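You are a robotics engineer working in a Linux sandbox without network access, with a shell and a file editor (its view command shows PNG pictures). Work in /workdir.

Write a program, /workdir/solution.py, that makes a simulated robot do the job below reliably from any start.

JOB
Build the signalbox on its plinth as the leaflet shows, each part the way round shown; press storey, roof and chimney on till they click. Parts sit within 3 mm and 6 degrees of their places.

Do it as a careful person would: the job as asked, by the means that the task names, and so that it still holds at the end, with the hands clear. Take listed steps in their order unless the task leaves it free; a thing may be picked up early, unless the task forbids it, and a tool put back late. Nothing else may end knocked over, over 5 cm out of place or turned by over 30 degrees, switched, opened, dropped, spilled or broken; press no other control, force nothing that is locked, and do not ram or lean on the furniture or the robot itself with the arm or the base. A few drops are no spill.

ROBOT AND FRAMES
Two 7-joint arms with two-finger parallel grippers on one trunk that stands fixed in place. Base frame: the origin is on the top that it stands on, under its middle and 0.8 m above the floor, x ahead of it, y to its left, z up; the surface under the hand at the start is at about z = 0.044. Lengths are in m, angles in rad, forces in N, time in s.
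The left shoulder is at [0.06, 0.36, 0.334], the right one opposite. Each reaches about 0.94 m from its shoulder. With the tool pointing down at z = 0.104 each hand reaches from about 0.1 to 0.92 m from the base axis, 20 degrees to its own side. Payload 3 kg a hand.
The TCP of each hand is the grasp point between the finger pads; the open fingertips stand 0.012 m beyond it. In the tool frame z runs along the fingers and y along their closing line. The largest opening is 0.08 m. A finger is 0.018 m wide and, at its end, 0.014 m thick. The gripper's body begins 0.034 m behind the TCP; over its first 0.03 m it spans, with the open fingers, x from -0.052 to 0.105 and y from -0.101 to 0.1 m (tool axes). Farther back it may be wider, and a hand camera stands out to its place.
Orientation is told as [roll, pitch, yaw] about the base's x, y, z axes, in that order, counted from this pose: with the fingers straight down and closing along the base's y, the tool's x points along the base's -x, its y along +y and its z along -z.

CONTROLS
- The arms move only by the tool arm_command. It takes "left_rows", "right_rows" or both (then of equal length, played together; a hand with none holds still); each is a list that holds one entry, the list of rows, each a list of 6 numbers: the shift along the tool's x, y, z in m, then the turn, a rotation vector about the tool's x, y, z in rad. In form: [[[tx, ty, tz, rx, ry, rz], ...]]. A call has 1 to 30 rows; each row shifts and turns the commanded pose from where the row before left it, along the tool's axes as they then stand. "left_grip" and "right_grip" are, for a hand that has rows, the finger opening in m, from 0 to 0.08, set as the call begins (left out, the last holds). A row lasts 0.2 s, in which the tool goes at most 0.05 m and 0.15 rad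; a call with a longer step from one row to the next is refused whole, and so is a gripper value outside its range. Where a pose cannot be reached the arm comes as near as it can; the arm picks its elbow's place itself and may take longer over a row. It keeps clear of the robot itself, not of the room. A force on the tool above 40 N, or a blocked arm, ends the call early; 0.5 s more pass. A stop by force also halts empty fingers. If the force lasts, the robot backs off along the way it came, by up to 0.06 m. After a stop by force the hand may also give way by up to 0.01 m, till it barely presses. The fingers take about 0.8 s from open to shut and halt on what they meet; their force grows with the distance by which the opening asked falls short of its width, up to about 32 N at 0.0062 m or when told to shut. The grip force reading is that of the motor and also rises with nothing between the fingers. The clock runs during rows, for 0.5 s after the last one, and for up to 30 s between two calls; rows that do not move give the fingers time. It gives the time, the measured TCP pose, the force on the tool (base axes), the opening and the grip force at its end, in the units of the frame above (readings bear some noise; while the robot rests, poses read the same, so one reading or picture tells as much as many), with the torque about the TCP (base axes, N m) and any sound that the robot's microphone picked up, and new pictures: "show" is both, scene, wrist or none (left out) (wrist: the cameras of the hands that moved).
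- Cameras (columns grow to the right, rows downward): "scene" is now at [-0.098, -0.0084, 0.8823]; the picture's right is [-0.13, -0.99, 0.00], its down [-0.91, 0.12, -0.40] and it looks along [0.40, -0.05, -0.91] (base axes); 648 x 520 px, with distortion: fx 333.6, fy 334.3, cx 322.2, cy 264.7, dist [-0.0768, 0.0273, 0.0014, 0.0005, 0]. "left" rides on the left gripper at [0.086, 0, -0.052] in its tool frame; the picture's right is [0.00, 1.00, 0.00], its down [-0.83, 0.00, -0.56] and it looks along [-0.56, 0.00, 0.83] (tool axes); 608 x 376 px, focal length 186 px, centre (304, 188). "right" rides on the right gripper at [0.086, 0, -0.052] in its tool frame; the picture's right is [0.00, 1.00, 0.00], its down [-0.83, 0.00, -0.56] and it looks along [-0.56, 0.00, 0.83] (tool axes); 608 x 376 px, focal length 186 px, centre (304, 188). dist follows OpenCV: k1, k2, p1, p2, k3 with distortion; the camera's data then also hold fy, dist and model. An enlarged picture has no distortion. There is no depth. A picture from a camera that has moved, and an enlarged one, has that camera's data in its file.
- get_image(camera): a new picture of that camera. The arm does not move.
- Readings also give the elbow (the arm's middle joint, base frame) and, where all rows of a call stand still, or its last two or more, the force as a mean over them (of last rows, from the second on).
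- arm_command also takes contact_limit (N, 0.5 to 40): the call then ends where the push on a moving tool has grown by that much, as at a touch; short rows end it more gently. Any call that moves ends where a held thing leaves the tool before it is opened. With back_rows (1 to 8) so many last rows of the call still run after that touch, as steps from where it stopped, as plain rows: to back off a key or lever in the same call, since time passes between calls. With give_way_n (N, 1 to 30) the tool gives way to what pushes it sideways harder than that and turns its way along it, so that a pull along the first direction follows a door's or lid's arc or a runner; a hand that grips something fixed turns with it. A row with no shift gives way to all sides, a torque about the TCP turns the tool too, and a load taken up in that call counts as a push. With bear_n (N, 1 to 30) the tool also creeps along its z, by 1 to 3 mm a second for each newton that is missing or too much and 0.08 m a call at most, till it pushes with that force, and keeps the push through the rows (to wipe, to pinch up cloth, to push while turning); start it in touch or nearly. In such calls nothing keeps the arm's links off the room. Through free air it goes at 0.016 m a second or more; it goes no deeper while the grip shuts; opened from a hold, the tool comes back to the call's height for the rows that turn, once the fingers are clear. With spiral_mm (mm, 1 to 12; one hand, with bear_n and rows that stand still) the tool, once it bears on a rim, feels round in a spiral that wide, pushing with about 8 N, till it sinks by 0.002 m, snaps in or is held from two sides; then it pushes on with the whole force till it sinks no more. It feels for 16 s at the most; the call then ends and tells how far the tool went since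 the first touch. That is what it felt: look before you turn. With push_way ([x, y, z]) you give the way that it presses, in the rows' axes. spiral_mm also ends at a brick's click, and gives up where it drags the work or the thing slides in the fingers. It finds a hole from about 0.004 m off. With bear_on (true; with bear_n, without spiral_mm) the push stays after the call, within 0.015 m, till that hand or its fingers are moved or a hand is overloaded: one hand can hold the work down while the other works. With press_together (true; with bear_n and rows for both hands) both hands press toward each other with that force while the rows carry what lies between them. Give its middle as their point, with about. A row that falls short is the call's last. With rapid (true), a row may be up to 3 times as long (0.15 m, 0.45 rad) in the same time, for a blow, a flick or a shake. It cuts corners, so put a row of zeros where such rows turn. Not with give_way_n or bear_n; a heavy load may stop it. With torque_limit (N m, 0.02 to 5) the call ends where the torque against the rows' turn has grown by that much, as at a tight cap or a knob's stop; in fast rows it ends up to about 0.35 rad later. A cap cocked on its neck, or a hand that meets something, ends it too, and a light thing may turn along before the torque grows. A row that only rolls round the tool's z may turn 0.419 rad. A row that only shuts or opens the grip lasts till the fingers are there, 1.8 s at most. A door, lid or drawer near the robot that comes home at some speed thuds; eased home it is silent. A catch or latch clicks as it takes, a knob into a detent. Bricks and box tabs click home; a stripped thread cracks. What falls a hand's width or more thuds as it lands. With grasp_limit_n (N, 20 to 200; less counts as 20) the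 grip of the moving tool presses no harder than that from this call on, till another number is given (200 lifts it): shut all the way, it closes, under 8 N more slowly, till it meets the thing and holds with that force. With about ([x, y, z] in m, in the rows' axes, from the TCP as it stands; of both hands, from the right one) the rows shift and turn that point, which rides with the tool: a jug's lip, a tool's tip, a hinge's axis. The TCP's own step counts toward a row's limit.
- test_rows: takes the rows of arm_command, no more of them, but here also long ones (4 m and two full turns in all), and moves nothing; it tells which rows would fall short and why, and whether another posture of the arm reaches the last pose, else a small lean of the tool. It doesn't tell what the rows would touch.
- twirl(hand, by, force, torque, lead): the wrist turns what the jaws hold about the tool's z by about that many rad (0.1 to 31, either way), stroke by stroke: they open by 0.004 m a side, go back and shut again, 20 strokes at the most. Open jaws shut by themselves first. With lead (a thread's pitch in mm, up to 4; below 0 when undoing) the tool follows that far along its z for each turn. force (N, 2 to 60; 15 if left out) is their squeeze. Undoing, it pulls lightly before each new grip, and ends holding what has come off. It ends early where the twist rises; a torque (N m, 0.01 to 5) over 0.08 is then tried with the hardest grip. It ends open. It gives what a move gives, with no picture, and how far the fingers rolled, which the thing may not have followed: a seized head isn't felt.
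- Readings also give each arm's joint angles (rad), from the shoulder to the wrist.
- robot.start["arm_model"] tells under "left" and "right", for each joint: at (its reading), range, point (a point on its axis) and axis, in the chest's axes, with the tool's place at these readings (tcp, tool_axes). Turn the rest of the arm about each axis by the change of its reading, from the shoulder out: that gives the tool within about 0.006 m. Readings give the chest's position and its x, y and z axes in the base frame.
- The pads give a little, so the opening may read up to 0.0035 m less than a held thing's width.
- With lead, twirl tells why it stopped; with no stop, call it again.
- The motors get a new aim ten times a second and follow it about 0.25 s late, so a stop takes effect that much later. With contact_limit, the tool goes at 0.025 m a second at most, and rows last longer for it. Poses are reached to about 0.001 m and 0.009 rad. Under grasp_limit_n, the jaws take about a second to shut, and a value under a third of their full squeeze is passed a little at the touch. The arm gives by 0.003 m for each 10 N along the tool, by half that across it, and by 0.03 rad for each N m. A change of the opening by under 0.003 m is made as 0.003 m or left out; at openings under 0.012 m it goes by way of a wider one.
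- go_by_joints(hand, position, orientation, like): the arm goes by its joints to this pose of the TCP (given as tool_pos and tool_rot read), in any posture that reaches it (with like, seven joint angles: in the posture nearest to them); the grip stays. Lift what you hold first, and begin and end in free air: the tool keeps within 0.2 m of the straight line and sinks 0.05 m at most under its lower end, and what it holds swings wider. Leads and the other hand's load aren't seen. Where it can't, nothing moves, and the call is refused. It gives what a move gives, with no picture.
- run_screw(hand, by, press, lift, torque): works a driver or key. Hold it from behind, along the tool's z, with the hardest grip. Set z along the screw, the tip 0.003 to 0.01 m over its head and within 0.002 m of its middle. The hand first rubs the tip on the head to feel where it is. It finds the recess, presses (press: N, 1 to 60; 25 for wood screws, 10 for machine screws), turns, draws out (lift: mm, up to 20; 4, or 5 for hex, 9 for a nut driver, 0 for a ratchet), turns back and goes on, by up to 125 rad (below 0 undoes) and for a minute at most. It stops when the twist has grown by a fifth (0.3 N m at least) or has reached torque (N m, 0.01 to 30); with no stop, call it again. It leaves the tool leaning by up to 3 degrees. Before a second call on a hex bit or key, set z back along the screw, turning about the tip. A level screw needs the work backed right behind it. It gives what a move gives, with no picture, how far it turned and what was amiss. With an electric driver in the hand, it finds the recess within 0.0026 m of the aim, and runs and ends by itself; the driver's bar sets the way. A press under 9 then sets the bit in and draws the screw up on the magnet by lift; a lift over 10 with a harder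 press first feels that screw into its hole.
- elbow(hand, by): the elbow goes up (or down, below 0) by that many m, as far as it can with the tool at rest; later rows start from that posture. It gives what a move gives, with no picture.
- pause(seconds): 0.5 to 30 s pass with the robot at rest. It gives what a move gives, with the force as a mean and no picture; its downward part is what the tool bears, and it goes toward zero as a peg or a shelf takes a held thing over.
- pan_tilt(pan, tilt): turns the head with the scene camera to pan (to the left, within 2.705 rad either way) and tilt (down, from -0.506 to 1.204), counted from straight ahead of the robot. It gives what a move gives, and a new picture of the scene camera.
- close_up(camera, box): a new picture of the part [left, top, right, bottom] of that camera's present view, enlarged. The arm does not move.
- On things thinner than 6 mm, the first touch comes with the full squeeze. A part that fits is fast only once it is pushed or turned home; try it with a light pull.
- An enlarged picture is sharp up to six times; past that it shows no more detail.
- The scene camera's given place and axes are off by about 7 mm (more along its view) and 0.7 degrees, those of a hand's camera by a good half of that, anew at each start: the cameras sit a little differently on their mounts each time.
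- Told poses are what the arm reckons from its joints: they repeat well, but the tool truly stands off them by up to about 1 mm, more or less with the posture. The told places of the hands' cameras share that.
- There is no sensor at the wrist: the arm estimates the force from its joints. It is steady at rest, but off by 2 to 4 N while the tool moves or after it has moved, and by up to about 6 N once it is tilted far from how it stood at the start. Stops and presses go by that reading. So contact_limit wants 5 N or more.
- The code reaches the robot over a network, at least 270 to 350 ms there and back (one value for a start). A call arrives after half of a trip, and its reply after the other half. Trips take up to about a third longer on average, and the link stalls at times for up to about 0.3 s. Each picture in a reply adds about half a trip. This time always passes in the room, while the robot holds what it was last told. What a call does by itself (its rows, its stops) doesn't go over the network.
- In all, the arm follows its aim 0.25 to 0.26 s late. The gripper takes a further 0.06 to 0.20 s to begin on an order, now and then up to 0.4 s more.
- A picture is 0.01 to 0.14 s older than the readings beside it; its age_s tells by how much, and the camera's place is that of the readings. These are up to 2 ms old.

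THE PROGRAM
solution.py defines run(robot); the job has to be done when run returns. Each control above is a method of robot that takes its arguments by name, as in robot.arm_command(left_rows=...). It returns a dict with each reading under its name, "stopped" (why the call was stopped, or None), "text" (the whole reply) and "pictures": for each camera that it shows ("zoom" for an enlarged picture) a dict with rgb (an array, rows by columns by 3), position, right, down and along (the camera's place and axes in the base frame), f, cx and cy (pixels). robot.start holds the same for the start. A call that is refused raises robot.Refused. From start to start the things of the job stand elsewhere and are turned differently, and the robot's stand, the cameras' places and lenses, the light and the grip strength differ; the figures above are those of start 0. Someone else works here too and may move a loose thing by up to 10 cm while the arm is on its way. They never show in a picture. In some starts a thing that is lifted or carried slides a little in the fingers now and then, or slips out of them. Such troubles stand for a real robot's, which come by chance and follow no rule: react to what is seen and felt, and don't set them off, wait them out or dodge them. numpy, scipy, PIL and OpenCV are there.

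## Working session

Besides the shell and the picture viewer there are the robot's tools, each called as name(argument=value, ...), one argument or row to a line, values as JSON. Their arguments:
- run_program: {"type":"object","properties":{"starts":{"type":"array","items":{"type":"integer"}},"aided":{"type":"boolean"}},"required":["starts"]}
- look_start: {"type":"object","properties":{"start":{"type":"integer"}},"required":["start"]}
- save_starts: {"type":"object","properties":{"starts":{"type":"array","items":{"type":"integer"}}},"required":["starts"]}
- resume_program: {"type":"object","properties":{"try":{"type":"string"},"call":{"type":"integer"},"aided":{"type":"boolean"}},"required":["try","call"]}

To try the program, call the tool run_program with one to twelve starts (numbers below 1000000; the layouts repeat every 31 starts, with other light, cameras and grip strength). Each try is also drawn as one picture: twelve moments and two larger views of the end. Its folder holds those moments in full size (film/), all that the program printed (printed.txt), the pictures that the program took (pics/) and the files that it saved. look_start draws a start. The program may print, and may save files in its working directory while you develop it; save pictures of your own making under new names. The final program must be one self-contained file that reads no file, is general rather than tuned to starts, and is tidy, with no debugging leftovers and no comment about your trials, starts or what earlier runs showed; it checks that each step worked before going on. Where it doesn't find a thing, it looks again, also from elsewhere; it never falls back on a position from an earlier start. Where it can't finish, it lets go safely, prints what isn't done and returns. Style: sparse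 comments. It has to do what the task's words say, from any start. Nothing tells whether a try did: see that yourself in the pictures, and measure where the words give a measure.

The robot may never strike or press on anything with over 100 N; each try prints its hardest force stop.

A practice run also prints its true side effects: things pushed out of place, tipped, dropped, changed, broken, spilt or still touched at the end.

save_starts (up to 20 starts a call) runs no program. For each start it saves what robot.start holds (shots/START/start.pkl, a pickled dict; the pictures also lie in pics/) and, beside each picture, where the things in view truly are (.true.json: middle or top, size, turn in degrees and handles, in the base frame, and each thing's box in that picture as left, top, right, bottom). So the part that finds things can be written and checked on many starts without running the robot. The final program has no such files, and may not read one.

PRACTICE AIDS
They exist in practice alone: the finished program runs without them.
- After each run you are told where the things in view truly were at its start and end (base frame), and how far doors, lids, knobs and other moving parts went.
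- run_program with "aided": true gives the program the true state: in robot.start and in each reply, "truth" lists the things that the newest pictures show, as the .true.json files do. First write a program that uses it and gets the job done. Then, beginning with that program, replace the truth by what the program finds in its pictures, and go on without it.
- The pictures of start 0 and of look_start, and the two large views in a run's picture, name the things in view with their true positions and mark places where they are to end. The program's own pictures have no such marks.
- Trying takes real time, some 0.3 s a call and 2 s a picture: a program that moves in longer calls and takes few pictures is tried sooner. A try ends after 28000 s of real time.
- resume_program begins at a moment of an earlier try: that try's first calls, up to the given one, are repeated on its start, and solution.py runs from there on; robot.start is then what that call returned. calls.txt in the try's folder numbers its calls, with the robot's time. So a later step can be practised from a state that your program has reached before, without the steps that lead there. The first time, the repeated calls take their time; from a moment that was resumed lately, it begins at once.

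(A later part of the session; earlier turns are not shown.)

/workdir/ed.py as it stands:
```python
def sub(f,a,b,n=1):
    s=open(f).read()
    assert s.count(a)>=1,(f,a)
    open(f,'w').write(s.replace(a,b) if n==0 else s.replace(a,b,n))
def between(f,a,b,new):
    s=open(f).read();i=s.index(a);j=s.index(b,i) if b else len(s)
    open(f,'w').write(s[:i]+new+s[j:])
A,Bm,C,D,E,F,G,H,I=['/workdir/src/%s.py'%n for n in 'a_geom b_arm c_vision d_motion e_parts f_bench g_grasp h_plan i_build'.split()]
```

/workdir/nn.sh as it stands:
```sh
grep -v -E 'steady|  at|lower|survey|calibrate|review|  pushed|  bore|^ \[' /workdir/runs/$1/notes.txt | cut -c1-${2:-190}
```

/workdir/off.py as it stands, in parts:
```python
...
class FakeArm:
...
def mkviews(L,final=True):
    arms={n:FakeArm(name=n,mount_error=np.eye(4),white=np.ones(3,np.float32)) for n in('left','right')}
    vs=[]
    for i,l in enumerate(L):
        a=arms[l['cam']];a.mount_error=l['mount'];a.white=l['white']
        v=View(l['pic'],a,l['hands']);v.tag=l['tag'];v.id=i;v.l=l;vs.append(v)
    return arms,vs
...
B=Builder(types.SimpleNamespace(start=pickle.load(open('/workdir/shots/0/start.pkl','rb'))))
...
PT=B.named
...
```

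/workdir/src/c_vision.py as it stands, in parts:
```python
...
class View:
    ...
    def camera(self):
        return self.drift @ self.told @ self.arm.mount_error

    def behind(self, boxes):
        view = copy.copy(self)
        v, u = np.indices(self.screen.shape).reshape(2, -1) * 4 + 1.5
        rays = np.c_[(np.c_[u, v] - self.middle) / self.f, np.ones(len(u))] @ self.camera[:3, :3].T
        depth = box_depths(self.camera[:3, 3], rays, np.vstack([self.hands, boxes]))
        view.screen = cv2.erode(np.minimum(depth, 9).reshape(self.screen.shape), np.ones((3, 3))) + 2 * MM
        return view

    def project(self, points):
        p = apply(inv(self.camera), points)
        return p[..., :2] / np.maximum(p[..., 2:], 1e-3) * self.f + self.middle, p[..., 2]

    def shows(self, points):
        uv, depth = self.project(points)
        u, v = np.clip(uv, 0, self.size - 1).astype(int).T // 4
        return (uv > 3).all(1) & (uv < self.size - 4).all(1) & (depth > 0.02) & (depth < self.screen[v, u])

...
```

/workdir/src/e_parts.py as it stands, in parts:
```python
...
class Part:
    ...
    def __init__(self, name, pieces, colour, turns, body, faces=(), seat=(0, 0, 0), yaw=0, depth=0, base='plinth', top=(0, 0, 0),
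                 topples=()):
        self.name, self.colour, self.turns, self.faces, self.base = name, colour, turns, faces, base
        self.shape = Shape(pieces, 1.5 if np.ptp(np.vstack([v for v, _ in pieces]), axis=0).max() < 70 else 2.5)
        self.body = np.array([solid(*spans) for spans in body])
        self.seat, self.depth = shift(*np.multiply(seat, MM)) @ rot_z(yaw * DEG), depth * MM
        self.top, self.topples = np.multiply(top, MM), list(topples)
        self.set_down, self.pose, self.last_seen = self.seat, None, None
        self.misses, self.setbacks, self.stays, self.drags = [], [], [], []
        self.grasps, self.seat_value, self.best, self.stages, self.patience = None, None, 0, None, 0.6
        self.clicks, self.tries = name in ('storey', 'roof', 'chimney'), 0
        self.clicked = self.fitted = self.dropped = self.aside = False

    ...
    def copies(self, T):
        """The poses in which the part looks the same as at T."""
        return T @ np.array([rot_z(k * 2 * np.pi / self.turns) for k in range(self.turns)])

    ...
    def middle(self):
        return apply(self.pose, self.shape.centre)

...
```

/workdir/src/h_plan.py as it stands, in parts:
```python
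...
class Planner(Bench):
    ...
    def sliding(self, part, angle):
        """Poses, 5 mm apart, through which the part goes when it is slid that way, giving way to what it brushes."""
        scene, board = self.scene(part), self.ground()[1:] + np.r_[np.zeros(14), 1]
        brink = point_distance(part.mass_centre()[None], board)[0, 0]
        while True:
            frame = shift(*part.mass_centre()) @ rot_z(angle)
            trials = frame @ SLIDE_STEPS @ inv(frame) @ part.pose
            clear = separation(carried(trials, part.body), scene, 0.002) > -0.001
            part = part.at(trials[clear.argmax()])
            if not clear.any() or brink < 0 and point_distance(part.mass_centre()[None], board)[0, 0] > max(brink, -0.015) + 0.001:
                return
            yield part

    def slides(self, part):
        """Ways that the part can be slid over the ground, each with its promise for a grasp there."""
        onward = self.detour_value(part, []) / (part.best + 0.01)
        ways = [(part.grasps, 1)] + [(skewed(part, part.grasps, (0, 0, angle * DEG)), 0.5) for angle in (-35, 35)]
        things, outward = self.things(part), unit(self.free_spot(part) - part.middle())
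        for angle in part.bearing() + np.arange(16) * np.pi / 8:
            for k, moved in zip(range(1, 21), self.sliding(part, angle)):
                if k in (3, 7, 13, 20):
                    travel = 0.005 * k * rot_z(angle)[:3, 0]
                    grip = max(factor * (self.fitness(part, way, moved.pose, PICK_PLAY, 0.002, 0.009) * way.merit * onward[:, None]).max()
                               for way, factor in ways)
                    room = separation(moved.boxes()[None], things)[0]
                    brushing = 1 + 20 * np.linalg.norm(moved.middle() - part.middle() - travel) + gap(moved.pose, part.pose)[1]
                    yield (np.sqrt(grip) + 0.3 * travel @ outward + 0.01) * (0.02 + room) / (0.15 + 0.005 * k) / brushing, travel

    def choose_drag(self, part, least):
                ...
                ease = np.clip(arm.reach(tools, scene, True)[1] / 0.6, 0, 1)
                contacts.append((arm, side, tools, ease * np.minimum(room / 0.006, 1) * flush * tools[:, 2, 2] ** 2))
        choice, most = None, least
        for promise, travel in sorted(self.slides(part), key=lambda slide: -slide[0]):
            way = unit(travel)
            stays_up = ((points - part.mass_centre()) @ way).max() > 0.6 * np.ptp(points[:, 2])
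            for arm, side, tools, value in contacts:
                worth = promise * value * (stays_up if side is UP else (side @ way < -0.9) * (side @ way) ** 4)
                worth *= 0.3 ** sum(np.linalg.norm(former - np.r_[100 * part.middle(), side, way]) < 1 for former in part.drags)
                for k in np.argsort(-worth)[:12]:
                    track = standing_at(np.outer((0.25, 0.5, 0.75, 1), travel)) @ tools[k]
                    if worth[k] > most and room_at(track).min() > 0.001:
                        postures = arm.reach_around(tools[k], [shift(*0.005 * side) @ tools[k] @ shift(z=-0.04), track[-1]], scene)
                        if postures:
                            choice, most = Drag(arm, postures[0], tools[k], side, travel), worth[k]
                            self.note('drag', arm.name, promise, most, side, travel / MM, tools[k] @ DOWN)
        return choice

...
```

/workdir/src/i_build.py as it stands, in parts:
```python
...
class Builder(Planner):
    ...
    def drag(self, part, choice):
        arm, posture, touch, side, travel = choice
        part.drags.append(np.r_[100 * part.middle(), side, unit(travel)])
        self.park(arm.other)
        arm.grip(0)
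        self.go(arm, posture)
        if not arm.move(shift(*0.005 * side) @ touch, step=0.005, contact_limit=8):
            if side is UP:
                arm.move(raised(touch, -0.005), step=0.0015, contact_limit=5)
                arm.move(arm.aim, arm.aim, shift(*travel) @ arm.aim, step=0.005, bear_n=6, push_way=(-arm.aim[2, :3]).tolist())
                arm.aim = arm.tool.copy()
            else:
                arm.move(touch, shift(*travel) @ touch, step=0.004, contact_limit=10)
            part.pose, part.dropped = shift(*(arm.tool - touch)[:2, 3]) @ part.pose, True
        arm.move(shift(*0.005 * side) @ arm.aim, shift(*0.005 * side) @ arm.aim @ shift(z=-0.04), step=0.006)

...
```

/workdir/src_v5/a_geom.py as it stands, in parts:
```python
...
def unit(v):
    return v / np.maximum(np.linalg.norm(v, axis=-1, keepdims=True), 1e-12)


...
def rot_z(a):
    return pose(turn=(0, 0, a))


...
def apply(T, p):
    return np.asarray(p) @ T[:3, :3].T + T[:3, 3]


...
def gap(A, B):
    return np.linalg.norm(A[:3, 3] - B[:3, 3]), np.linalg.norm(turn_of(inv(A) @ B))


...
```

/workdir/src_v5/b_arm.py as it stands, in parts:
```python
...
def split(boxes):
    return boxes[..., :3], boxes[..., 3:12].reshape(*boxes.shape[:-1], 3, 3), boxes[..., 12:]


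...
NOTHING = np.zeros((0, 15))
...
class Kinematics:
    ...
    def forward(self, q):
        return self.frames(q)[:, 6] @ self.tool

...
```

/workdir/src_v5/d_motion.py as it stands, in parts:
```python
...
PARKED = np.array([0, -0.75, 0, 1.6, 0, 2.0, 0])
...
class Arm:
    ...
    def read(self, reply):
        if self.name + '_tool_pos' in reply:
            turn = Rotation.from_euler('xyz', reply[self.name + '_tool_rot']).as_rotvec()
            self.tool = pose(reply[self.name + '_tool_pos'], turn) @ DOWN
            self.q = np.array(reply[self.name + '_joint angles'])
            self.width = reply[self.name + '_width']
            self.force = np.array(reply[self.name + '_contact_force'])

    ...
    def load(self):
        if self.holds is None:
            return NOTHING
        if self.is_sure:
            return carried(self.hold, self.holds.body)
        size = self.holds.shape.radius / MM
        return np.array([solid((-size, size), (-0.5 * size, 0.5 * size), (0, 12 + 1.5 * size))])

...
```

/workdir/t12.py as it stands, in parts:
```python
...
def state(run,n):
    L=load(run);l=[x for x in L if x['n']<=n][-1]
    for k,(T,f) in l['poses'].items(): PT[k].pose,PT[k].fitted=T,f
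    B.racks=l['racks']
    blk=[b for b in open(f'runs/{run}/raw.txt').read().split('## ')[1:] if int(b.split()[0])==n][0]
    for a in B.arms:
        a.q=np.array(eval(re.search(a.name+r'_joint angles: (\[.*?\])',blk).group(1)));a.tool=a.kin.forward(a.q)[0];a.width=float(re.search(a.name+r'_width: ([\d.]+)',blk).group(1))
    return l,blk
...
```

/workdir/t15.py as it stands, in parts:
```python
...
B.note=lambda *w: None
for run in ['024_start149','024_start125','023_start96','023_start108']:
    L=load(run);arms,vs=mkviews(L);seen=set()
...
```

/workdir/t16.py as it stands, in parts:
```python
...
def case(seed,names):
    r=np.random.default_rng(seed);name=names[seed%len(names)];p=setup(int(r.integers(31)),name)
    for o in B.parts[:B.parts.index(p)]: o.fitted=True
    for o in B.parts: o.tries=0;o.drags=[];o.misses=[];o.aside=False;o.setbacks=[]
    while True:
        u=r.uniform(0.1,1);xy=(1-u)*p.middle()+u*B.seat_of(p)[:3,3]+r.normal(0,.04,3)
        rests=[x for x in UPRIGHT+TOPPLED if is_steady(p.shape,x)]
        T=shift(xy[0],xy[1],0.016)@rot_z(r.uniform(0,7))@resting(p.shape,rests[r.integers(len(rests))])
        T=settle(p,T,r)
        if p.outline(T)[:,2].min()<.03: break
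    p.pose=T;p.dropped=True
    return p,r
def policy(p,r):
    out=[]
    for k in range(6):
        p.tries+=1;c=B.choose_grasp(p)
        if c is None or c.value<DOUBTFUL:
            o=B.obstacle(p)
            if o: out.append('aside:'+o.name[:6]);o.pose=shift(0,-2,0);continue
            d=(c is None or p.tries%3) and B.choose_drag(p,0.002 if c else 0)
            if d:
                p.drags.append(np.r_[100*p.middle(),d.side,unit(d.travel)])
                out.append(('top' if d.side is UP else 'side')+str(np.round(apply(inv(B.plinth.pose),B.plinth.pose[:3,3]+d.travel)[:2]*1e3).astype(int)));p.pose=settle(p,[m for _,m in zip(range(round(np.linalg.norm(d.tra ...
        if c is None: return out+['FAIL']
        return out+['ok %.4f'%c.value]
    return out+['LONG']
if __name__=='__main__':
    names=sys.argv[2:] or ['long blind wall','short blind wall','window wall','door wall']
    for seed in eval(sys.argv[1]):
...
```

View /workdir/v/a.png

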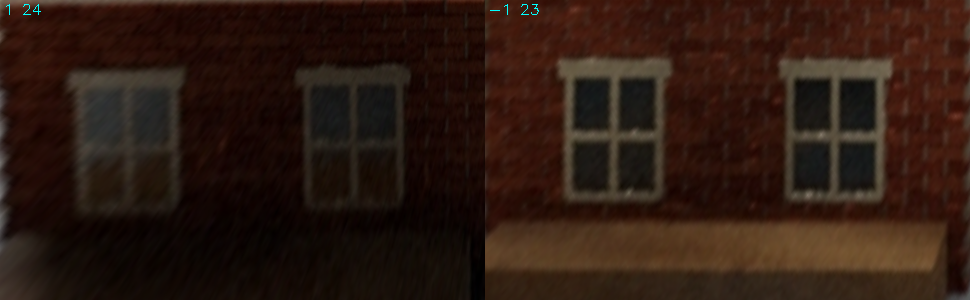

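```bash
cd /workdir && cat > t21.py <<'E'
from off import *
out=[];name,half='door wall',.0225
for run in ('023_start96','023_start100','023_start112'):
  L=load(run);arms,vs=mkviews(L);ref=[l['poses'][name][0] for l in L if l['poses'][name][1]][0]
  for side in (1,-1):
    best=[]
    for v in vs:
        T=v.l['poses'][name][0]
        if T is None or v.id<21 or v.tag not in (name,'floor','short blind wall','window wall'): continue
        v.arm=FakeArm(name=v.arm.name,mount_error=v.l['mount'])
        if not v.l['holds'] and not v.l['poses'][name][1]: continue
        if v.l['holds'] and v.tag!=name: continue
        T=min(PT[name].copies(T),key=lambda X:gap(X,ref)[1])
        P=apply(T,np.array([(-half*side,side*.002,.06),(half*side,side*.002,.06),(half*side,side*.002,0),(-half*side,side*.002,0)]));uv,z=v.project(P)
        if (uv<0).any() or (uv>v.size).any(): continue
        facing=unit(v.camera[:3,3]-P.mean(0))@T[:3,1]*side
        if facing>0: best.append((cv2.contourArea(uv.astype(np.float32)),v.id,uv))
    for a,i,uv in sorted(best,key=lambda b:-b[0])[:1]:
        w=int(half*2*5000);H=cv2.getPerspectiveTransform(uv.astype(np.float32),np.float32([(w,0),(0,0),(0,300),(w,300)]))
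        im=cv2.warpPerspective(vs[i].rgb,H,(w,300));im=np.clip(im*(130/im.mean())**.8,0,255).astype(np.uint8);cv2.putText(im,'%d %d'%(side,i),(3,14),0,.5,(0,255,255));out.append(im)
cv2.imwrite('v/a.png',np.hstack(out)[...,::-1])
E
python3 t21.py
```

```text
(no output)
```

View /workdir/v/a.png

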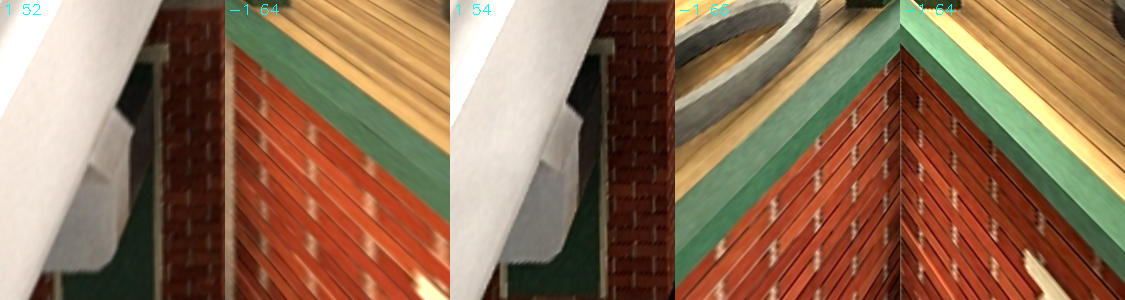

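```bash
cd /workdir && cat > t21.py <<'E'
from off import *
name,half='door wall',.0225;best={1:[],-1:[]}
for run in ('023_start96','023_start100','023_start112','023_start108','028_start163','028_start157','028_start176'):
  L=load(run);arms,vs=mkviews(L)
  for side in (1,-1):
    for v in vs:
        T=v.l['poses'][name][0]
        if T is None or v.id<21 or v.l['holds'] or abs(T[2,3]-.014)>.003 or T[2,2]<.9: continue
        v.arm=FakeArm(name=v.arm.name,mount_error=v.l['mount'])
        T=min(PT[name].copies(T),key=lambda X:gap(X,rot_z(-np.pi/2))[1])
        P=apply(T,np.array([(-half*side,side*.002,.06),(half*side,side*.002,.06),(half*side,side*.002,0),(-half*side,side*.002,0)]));uv,z=v.project(P)
        if (uv<0).any() or (uv>v.size).any() or not v.behind(NOTHING).shows(P).all(): continue
        if unit(v.camera[:3,3]-P.mean(0))@T[:3,1]*side>0 and v.tag==name: best[side].append((cv2.contourArea(uv.astype(np.float32)),v.rgb,uv))
out=[]
for side in (1,-1):
    for a,rgb,uv in sorted(best[side],key=lambda b:-b[0])[:3]:
        w=int(half*2*5500);H=cv2.getPerspectiveTransform(uv.astype(np.float32),np.float32([(w,0),(0,0),(0,330),(w,330)]))
        im=cv2.warpPerspective(rgb,H,(w,330));im=np.clip(im*(110/im.mean())**.9,0,255).astype(np.uint8);cv2.putText(im,'%d'%side,(3,14),0,.5,(0,255,255));out.append(im)
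cv2.imwrite('v/a.png',np.hstack(out)[...,::-1])
E
python3 t21.py
```

```text
(no output)
```

View /workdir/v/a.png

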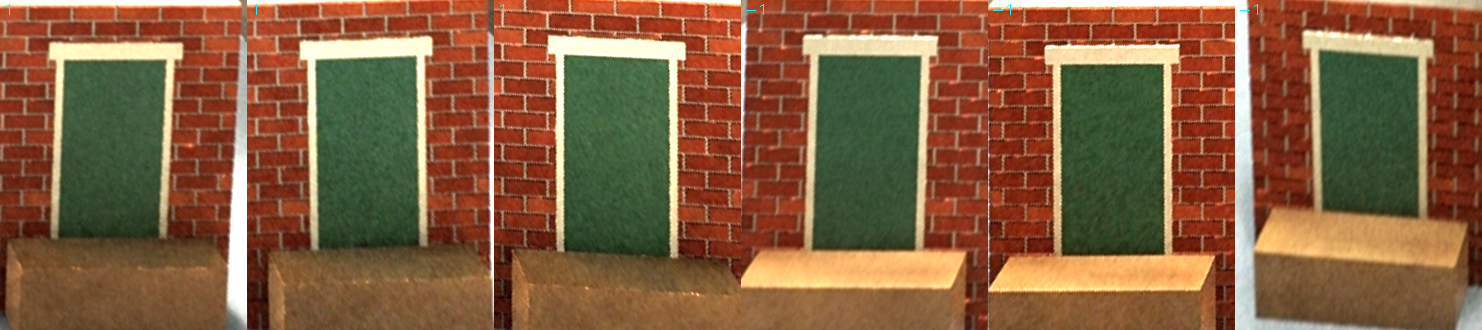

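```bash
cd /workdir && python3 - <<'E'
from ed import *
sub(H,"max(brink, -0.015) + 0.001","max(brink, -0.008) + 0.001")
sub(H,"if k in (3, 7, 13, 20):","if k in (2, 6, 12, 20):")
sub(H,'''                    yield (np.sqrt(grip) + 0.3 * travel @ outward + 0.01) * (0.02 + room) / (0.15 + 0.005 * k) / brushing, travel
''','''                    novelty = 0.2 ** sum(np.linalg.norm(moved.middle() - former) < 0.007 for former in part.visited)
                    yield novelty * (np.sqrt(grip) + 0.3 * travel @ outward + 0.02) * (0.02 + room) / (0.15 + 0.005 * k) / brushing, travel
''')
sub(H,'''                worth *= 0.3 ** sum(np.linalg.norm(former - np.r_[100 * part.middle(), side, way]) < 1 for former in part.drags)
''','')
sub(I,"part.drags.append(np.r_[100 * part.middle(), side, unit(travel)])","part.visited += [part.middle(), part.middle() + travel]")
sub(E,"self.stays, self.drags","self.stays, self.visited")
sub('t16.py',"o.drags=[]","o.visited=[]")
sub('t16.py',"p.drags.append(np.r_[100*p.middle(),d.side,unit(d.travel)])","p.visited+=[p.middle(),p.middle()+d.travel]")
E
cat > t18.py <<'E'
from t12 import *
from t16 import policy
l,blk=state('028_start170',135);p=PT['long blind wall']
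for a in B.arms: a.q=PARKED;a.tool=a.kin.forward(PARKED)[0]
t=time.process_time();print(policy(p,rng),time.process_time()-t)
E
python3 t18.py; for s in 157 159 163 176 181; do echo == $s; sh nn.sh 028_start$s 150 | grep -E -B1 'TROUBLE|leant|blocked|limit at' | grep -v -E '^--' | awk '!/test drop/{print}' | grep -E -B1 'TROUBLE|leant|blocked|limit at' | grep -v '^--'; done
```

```text
['top[10  0]', 'side[10  0]', 'top[-30   0]', 'top[-4  9]', 'top[-10   0]', 'side[30  0]', 'LONG'] 91.813334174
== 157
[385 1038s p113] gauge 0.83 710 [10.   -2.65 -7.21  0.18  0.63 -0.16] [0.66 0.58 0.25 0.7 ]
[385 1038s p113] TROUBLE the door wall has slid in the fingers
== 159
[216 550s p57] gripped 6.6 4.0 [ 0.4 -0.3  5.6]
[218 553s p57] TROUBLE the fingers did not close on the short blind wall
[372 887s p94] gripped 0.0 4.0 [-3.9 -0.3  0.3]
[374 890s p94] TROUBLE the fingers did not close on the short blind wall
[499 1180s p126] before grasp 0.03 427 [ 0.51 -1.05 -0.09 -0.03  0.02  0.04]
[499 1180s p126] TROUBLE the window wall is no longer where it was
== 163
[137 322s p49] before grasp 0.02 184 [ 0.97 -0.16 -0.05 -0.05  0.    0.07]
[137 322s p49] TROUBLE the short blind wall is no longer where it was
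[152 358s p53] before grasp 0.48 151 [-1.    0.88  0.26 -0.51 -0.97  0.07]
[152 358s p53] TROUBLE the short blind wall is no longer where it was
[332 784s p97] deliver meeting 0.16 [   4.6 -181.6  165.5] [-69.4   9.2 -60.8]
[341 803s p97] TROUBLE the right arm strays from its way
== 176
[123 338s p38] deliver meeting 0.15 [  60.9 -167.5  153.4] [22.2 35.2 30.7]
[132 358s p38] TROUBLE the right arm strays from its way
[258 653s p70] gauge 0.99 609 [15.62 -0.14  5.59  0.42 16.22  0.19] [0.52 1.02 1.02 1.02]
[258 653s p70] TROUBLE the short blind wall has slid in the fingers
[400 988s p107] stop hand): the force on the tool changed by as much as was asked 
[401 990s p107] stop sed its limit at 40 N (the readings are from after the stop) 
[427 1076s p113] gauge 0.47 927 [ 0.04 -0.04 28.1   0.23 32.78 -0.13] [0.08 0.22 0.22 0.23 0.23 0.23 0.22]
[427 1076s p113] TROUBLE the door wall hangs askew in the fingers
[451 1162s p116] stop hand): the force on the tool changed by as much as was asked 
[452 1166s p116] stop sed its limit at 40 N (the readings are from after the stop) 
== 181
```

```bash
cd /workdir && sh nn.sh 028_start176 150 | awk '/===== door/,0' | head -40; python3 - <<'E'
import pickle,numpy as np,re
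np.set_printoptions(suppress=True,linewidth=200,precision=2)
for run,a,b in (('028_start163',333,341),('028_start176',124,132)):
    for blk in open(f'/workdir/runs/{run}/raw.txt').read().split('## ')[1:]:
        n=int(blk.split()[0])
        if a<=n<=b: print(n,blk.split('\n')[0][4:40], re.search(r'right_joint angles: (\[.*?\])',blk).group(1), re.search(r'right_tool_pos: (\[.*?\])',blk).group(1))
E
```

```text
[363 863s p97] ===== door wall
[369 880s p99] examine door wall 0.9 [1. 1.] [0.38 0.42]
[369 880s p99] found door wall [362.6 260.4  14.3] [  0.    0.1 -89.9] off truth [0.6 0.4 0.3] [0.9  0.91]
[370 880s p100] grasp right 0.98 way 0 merit 0.98 onward 1.0 seat [ 0.   0.  39.5] [0. 0. 0.]
[370 880s p100] grasp right 0.98 way 0 merit 0.98 onward 1.0 seat [ 0.   0.  39.5] [  0.   0. 180.]
[376 900s p101] before grasp 1.0 214 [-1.07 -0.33 -0.28  0.28 -0.09  0.02]
[378 905s p101] gripped 3.6 4.0 [-0.5  0.8  2. ]
[382 911s p101] stop None ['heard: thud']
[382 911s p101] TROUBLE test drop door wall [0.39 0.21 0.19]
[391 929s p104] search door wall [[0.41 0.21 0.02]
[395 946s p106] examine door wall 0.93 [0.99 0.99] [0.44 0.43]
[395 946s p106] found door wall [382.9 196.8  15.9] [-90.2  -0.1 -70.8] off truth [ 0.2  0.6 -0.2] [0.76 0.65]
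[396 946s p107] grasp left 0.0 way 7 merit 0.27 onward 0.09 meeting [ 0.  11.  38.2] [-90. -90.   0.]
[396 946s p107] grasp left 0.0 way 7 merit 0.27 onward 0.09 meeting [ 0.  11.  38.2] [-90. -90.   0.]
[396 946s p107] drag left 0.02 0.01 [0. 0. 1.] [-94.43 -32.91   0.  ] [411.2 206.6  29.8] [  0.    0.  -93.3]
[400 988s p107] stop hand): the force on the tool changed by as much as was asked 
[401 990s p107] stop sed its limit at 40 N (the readings are from after the stop) 
[406 1002s p109] examine door wall 0.94 [0.98 0.97] [0.46 0.44]
[406 1002s p109] found door wall [378.1 194.4  16.1] [-90.2   0.2 -70.7] off truth [0.4 0.3 0.1] [0.73 0.67]
[407 1002s p110] grasp right 0.0 way 18 merit 0.25 onward 0.0 meeting [  0.  -11.   46.3] [90. 90.  0.]
[407 1002s p110] grasp right 0.0 way 18 merit 0.25 onward 0.0 meeting [  0.  -11.   46.3] [90. 90.  0.]
[407 1002s p110] grasp right 0.0 way 18 merit 0.25 onward 0.0 meeting [  0.  -11.   46.3] [90. 90.  0.]
[407 1002s p110] grasp right 0.0 way 18 merit 0.25 onward 0.0 meeting [  0.  -11.   46.3] [90. 90.  0.]
[414 1048s p111] before grasp 0.97 494 [-0.58  0.12 -0.52 -0.01 -0.65  0.26]
[416 1053s p111] gripped 46.8 45.0 [0.2 3.2 2.6]
[418 1056s p111] deliver meeting 0.02 [ 103.5 -176.7  158.4] [-51.3  19.3  86.5]
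[427 1076s p113] gauge 0.47 927 [ 0.04 -0.04 28.1   0.23 32.78 -0.13] [0.08 0.22 0.22 0.23 0.23 0.23 0.22]
[427 1076s p113] TROUBLE the door wall hangs askew in the fingers
[443 1115s p115] examine door wall 0.89 [0.97 0.93] [0.43 0.41]
[443 1115s p115] found door wall [333.2 149.3  15.6] [-90.2  -0.1  54. ] off truth [-0.   0.9 -0.5] [0.74 0.54]
[444 1115s p116] grasp left 0.0 way 11 merit 0.25 onward 0.2 meeting [  0.  -11.8  23. ] [  0. -84.  90.]
[444 1115s p116] grasp left 0.0 way 11 merit 0.25 onward 0.2 meeting [  0.  -11.8  23. ] [  0. -84.  90.]
[444 1115s p116] grasp left 0.0 way 11 merit 0.25 onward 0.2 meeting [  0.  -11.8  23. ] [  0. -84.  90.]
[444 1115s p116] drag left 0.01 0.01 [0. 0. 1.] [-80.91  58.76   0.  ] [309.  166.9  29.6] [0. 0. 9.]
[444 1115s p116] drag right 0.01 0.01 [0. 0. 1.] [-80.91  58.76   0.  ] [309.  166.9  29.6] [ 0.   0.  31.5]
[451 1162s p116] stop hand): the force on the tool changed by as much as was asked 
[452 1166s p116] stop sed its limit at 40 N (the readings are from after the stop) 
[460 1182s p118] examine door wall 0.93 [0.98 1.  ] [0.45 0.43]
[460 1182s p118] found door wall [300.2 179.3  15.9] [-90.2   0.   54.5] off truth [ 0.8  0.7 -0.2] [0.8  0.46]
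[461 1182s p119] grasp right 0.01 way 0 merit 0.17 onward 0.39 meeting [ 0.  11.   5.5] [-90. -90.   0.]
333 go_by_joints {'hand': 'left', 'posit [0.0, -0.752, 0.0, 1.602, -0.002, 1.998, -0.002] [0.2824, -0.3603, 0.7637]
334 arm_command {'right_rows': 1, 'right [0.0, -0.752, 0.0, 1.602, -0.002, 1.998, -0.002] [0.2824, -0.3603, 0.7637]
335 go_by_joints {'hand': 'right', 'posi [0.18, -0.862, -0.145, 1.744, 0.347, 1.681, -0.358] [0.296, -0.3173, 0.7989]
336 go_by_joints {'hand': 'right', 'posi [0.36, -0.969, -0.291, 1.883, 0.702, 1.365, -0.71] [0.2947, -0.3196, 0.8565]
337 go_by_joints {'hand': 'right', 'posi [0.546, -1.089, -0.436, 2.032, 1.04, 1.031, -1.054] [0.3106, -0.3807, 0.8919]
338 go_by_joints {'hand': 'right', 'posi [0.269, -0.948, -0.538, 2.171, 1.7, 1.117, -1.429] [0.3705, -0.4614, 0.8616]
339 go_by_joints {'hand': 'right', 'posi [0.26, -0.97, -0.559, 2.241, 1.897, 1.025, -1.557] [0.3818, -0.4963, 0.8456]
340 go_by_joints {'hand': 'right', 'posi [0.209, -0.956, -0.559, 2.327, 2.075, 0.965, -1.627] [0.4048, -0.5195, 0.8071]
341 go_by_joints {'hand': 'right', 'posi [0.12, -0.948, -0.508, 2.461, 2.279, 0.85, -1.658] [0.4312, -0.5271, 0.7354]
124 go_by_joints {'hand': 'left', 'posit [-0.003, -0.752, 0.0, 1.604, 0.003, 1.997, -0.003] [0.2831, -0.3597, 0.7633]
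125 go_by_joints {'hand': 'left', 'posit [-0.003, -0.752, 0.0, 1.604, 0.003, 1.995, -0.003] [0.2831, -0.3598, 0.7633]
126 arm_command {'right_rows': 1, 'right [-0.003, -0.754, 0.0, 1.606, 0.003, 1.995, -0.003] [0.2831, -0.3598, 0.7632]
127 go_by_joints {'hand': 'right', 'posi [0.195, -0.838, -0.159, 1.745, 0.356, 1.681, -0.18] [0.3073, -0.3168, 0.7934]
128 go_by_joints {'hand': 'right', 'posi [0.398, -0.929, -0.319, 1.887, 0.709, 1.354, -0.356] [0.3193, -0.3167, 0.846]
129 go_by_joints {'hand': 'right', 'posi [0.585, -1.005, -0.476, 2.019, 1.065, 1.049, -0.524] [0.3533, -0.3679, 0.8746]
130 go_by_joints {'hand': 'right', 'posi [0.522, -0.937, -0.6, 2.161, 1.6, 0.96, -0.721] [0.4267, -0.4315, 0.8328]
131 go_by_joints {'hand': 'right', 'posi [0.4, -0.93, -0.585, 2.309, 2.004, 0.867, -0.719] [0.4512, -0.4711, 0.784]
132 go_by_joints {'hand': 'right', 'posi [0.396, -0.986, -0.567, 2.426, 2.213, 0.7, -0.679] [0.4617, -0.4737, 0.7259]
```

```bash
cd /workdir; ls; wc -l src/*.py
```

```text
body.py
body_drop.py
body_main.py
build_dev.sh
cal.pkl
cal19.py
calib_dev.py
dbg.py
dev.py
devhead.py
devtail.py
e1.py
ed.py
fix19.pkl
gbj.pkl
lg.py
lib0.py
m19.py
m_plinth.py
mkres.py
mkresume.py
mont.py
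nn.sh
nw17_0.pkl
nw17_1.pkl
o0.txt
o1.txt
o2.txt
off.py
pics
probeD.pkl
pv.py
rawq.py
runs
short.pkl
shots
solution.py
src
src_v1
src_v2
src_v3
src_v4
src_v5
start0
summ.py
t.py
t10.py
t11.py
t12.py
t13.py
t14.py
t15.py
t16.py
t17.py
t18.py
t19.py
t2.py
t20.py
t21.py
t3.py
t4.py
t5.py
t6.py
t7.py
t8.py
t9.py
tp.pkl
v
v1.py
v2.py
v3.py
v4.py
v5.py
v6.py
v7.py
v8.py
v9.py
   201 src/a_geom.py
   198 src/b_arm.py
   351 src/c_vision.py
   331 src/d_motion.py
   185 src/e_parts.py
   331 src/f_bench.py
   129 src/g_grasp.py
   271 src/h_plan.py
   409 src/i_build.py
  2406 total
```

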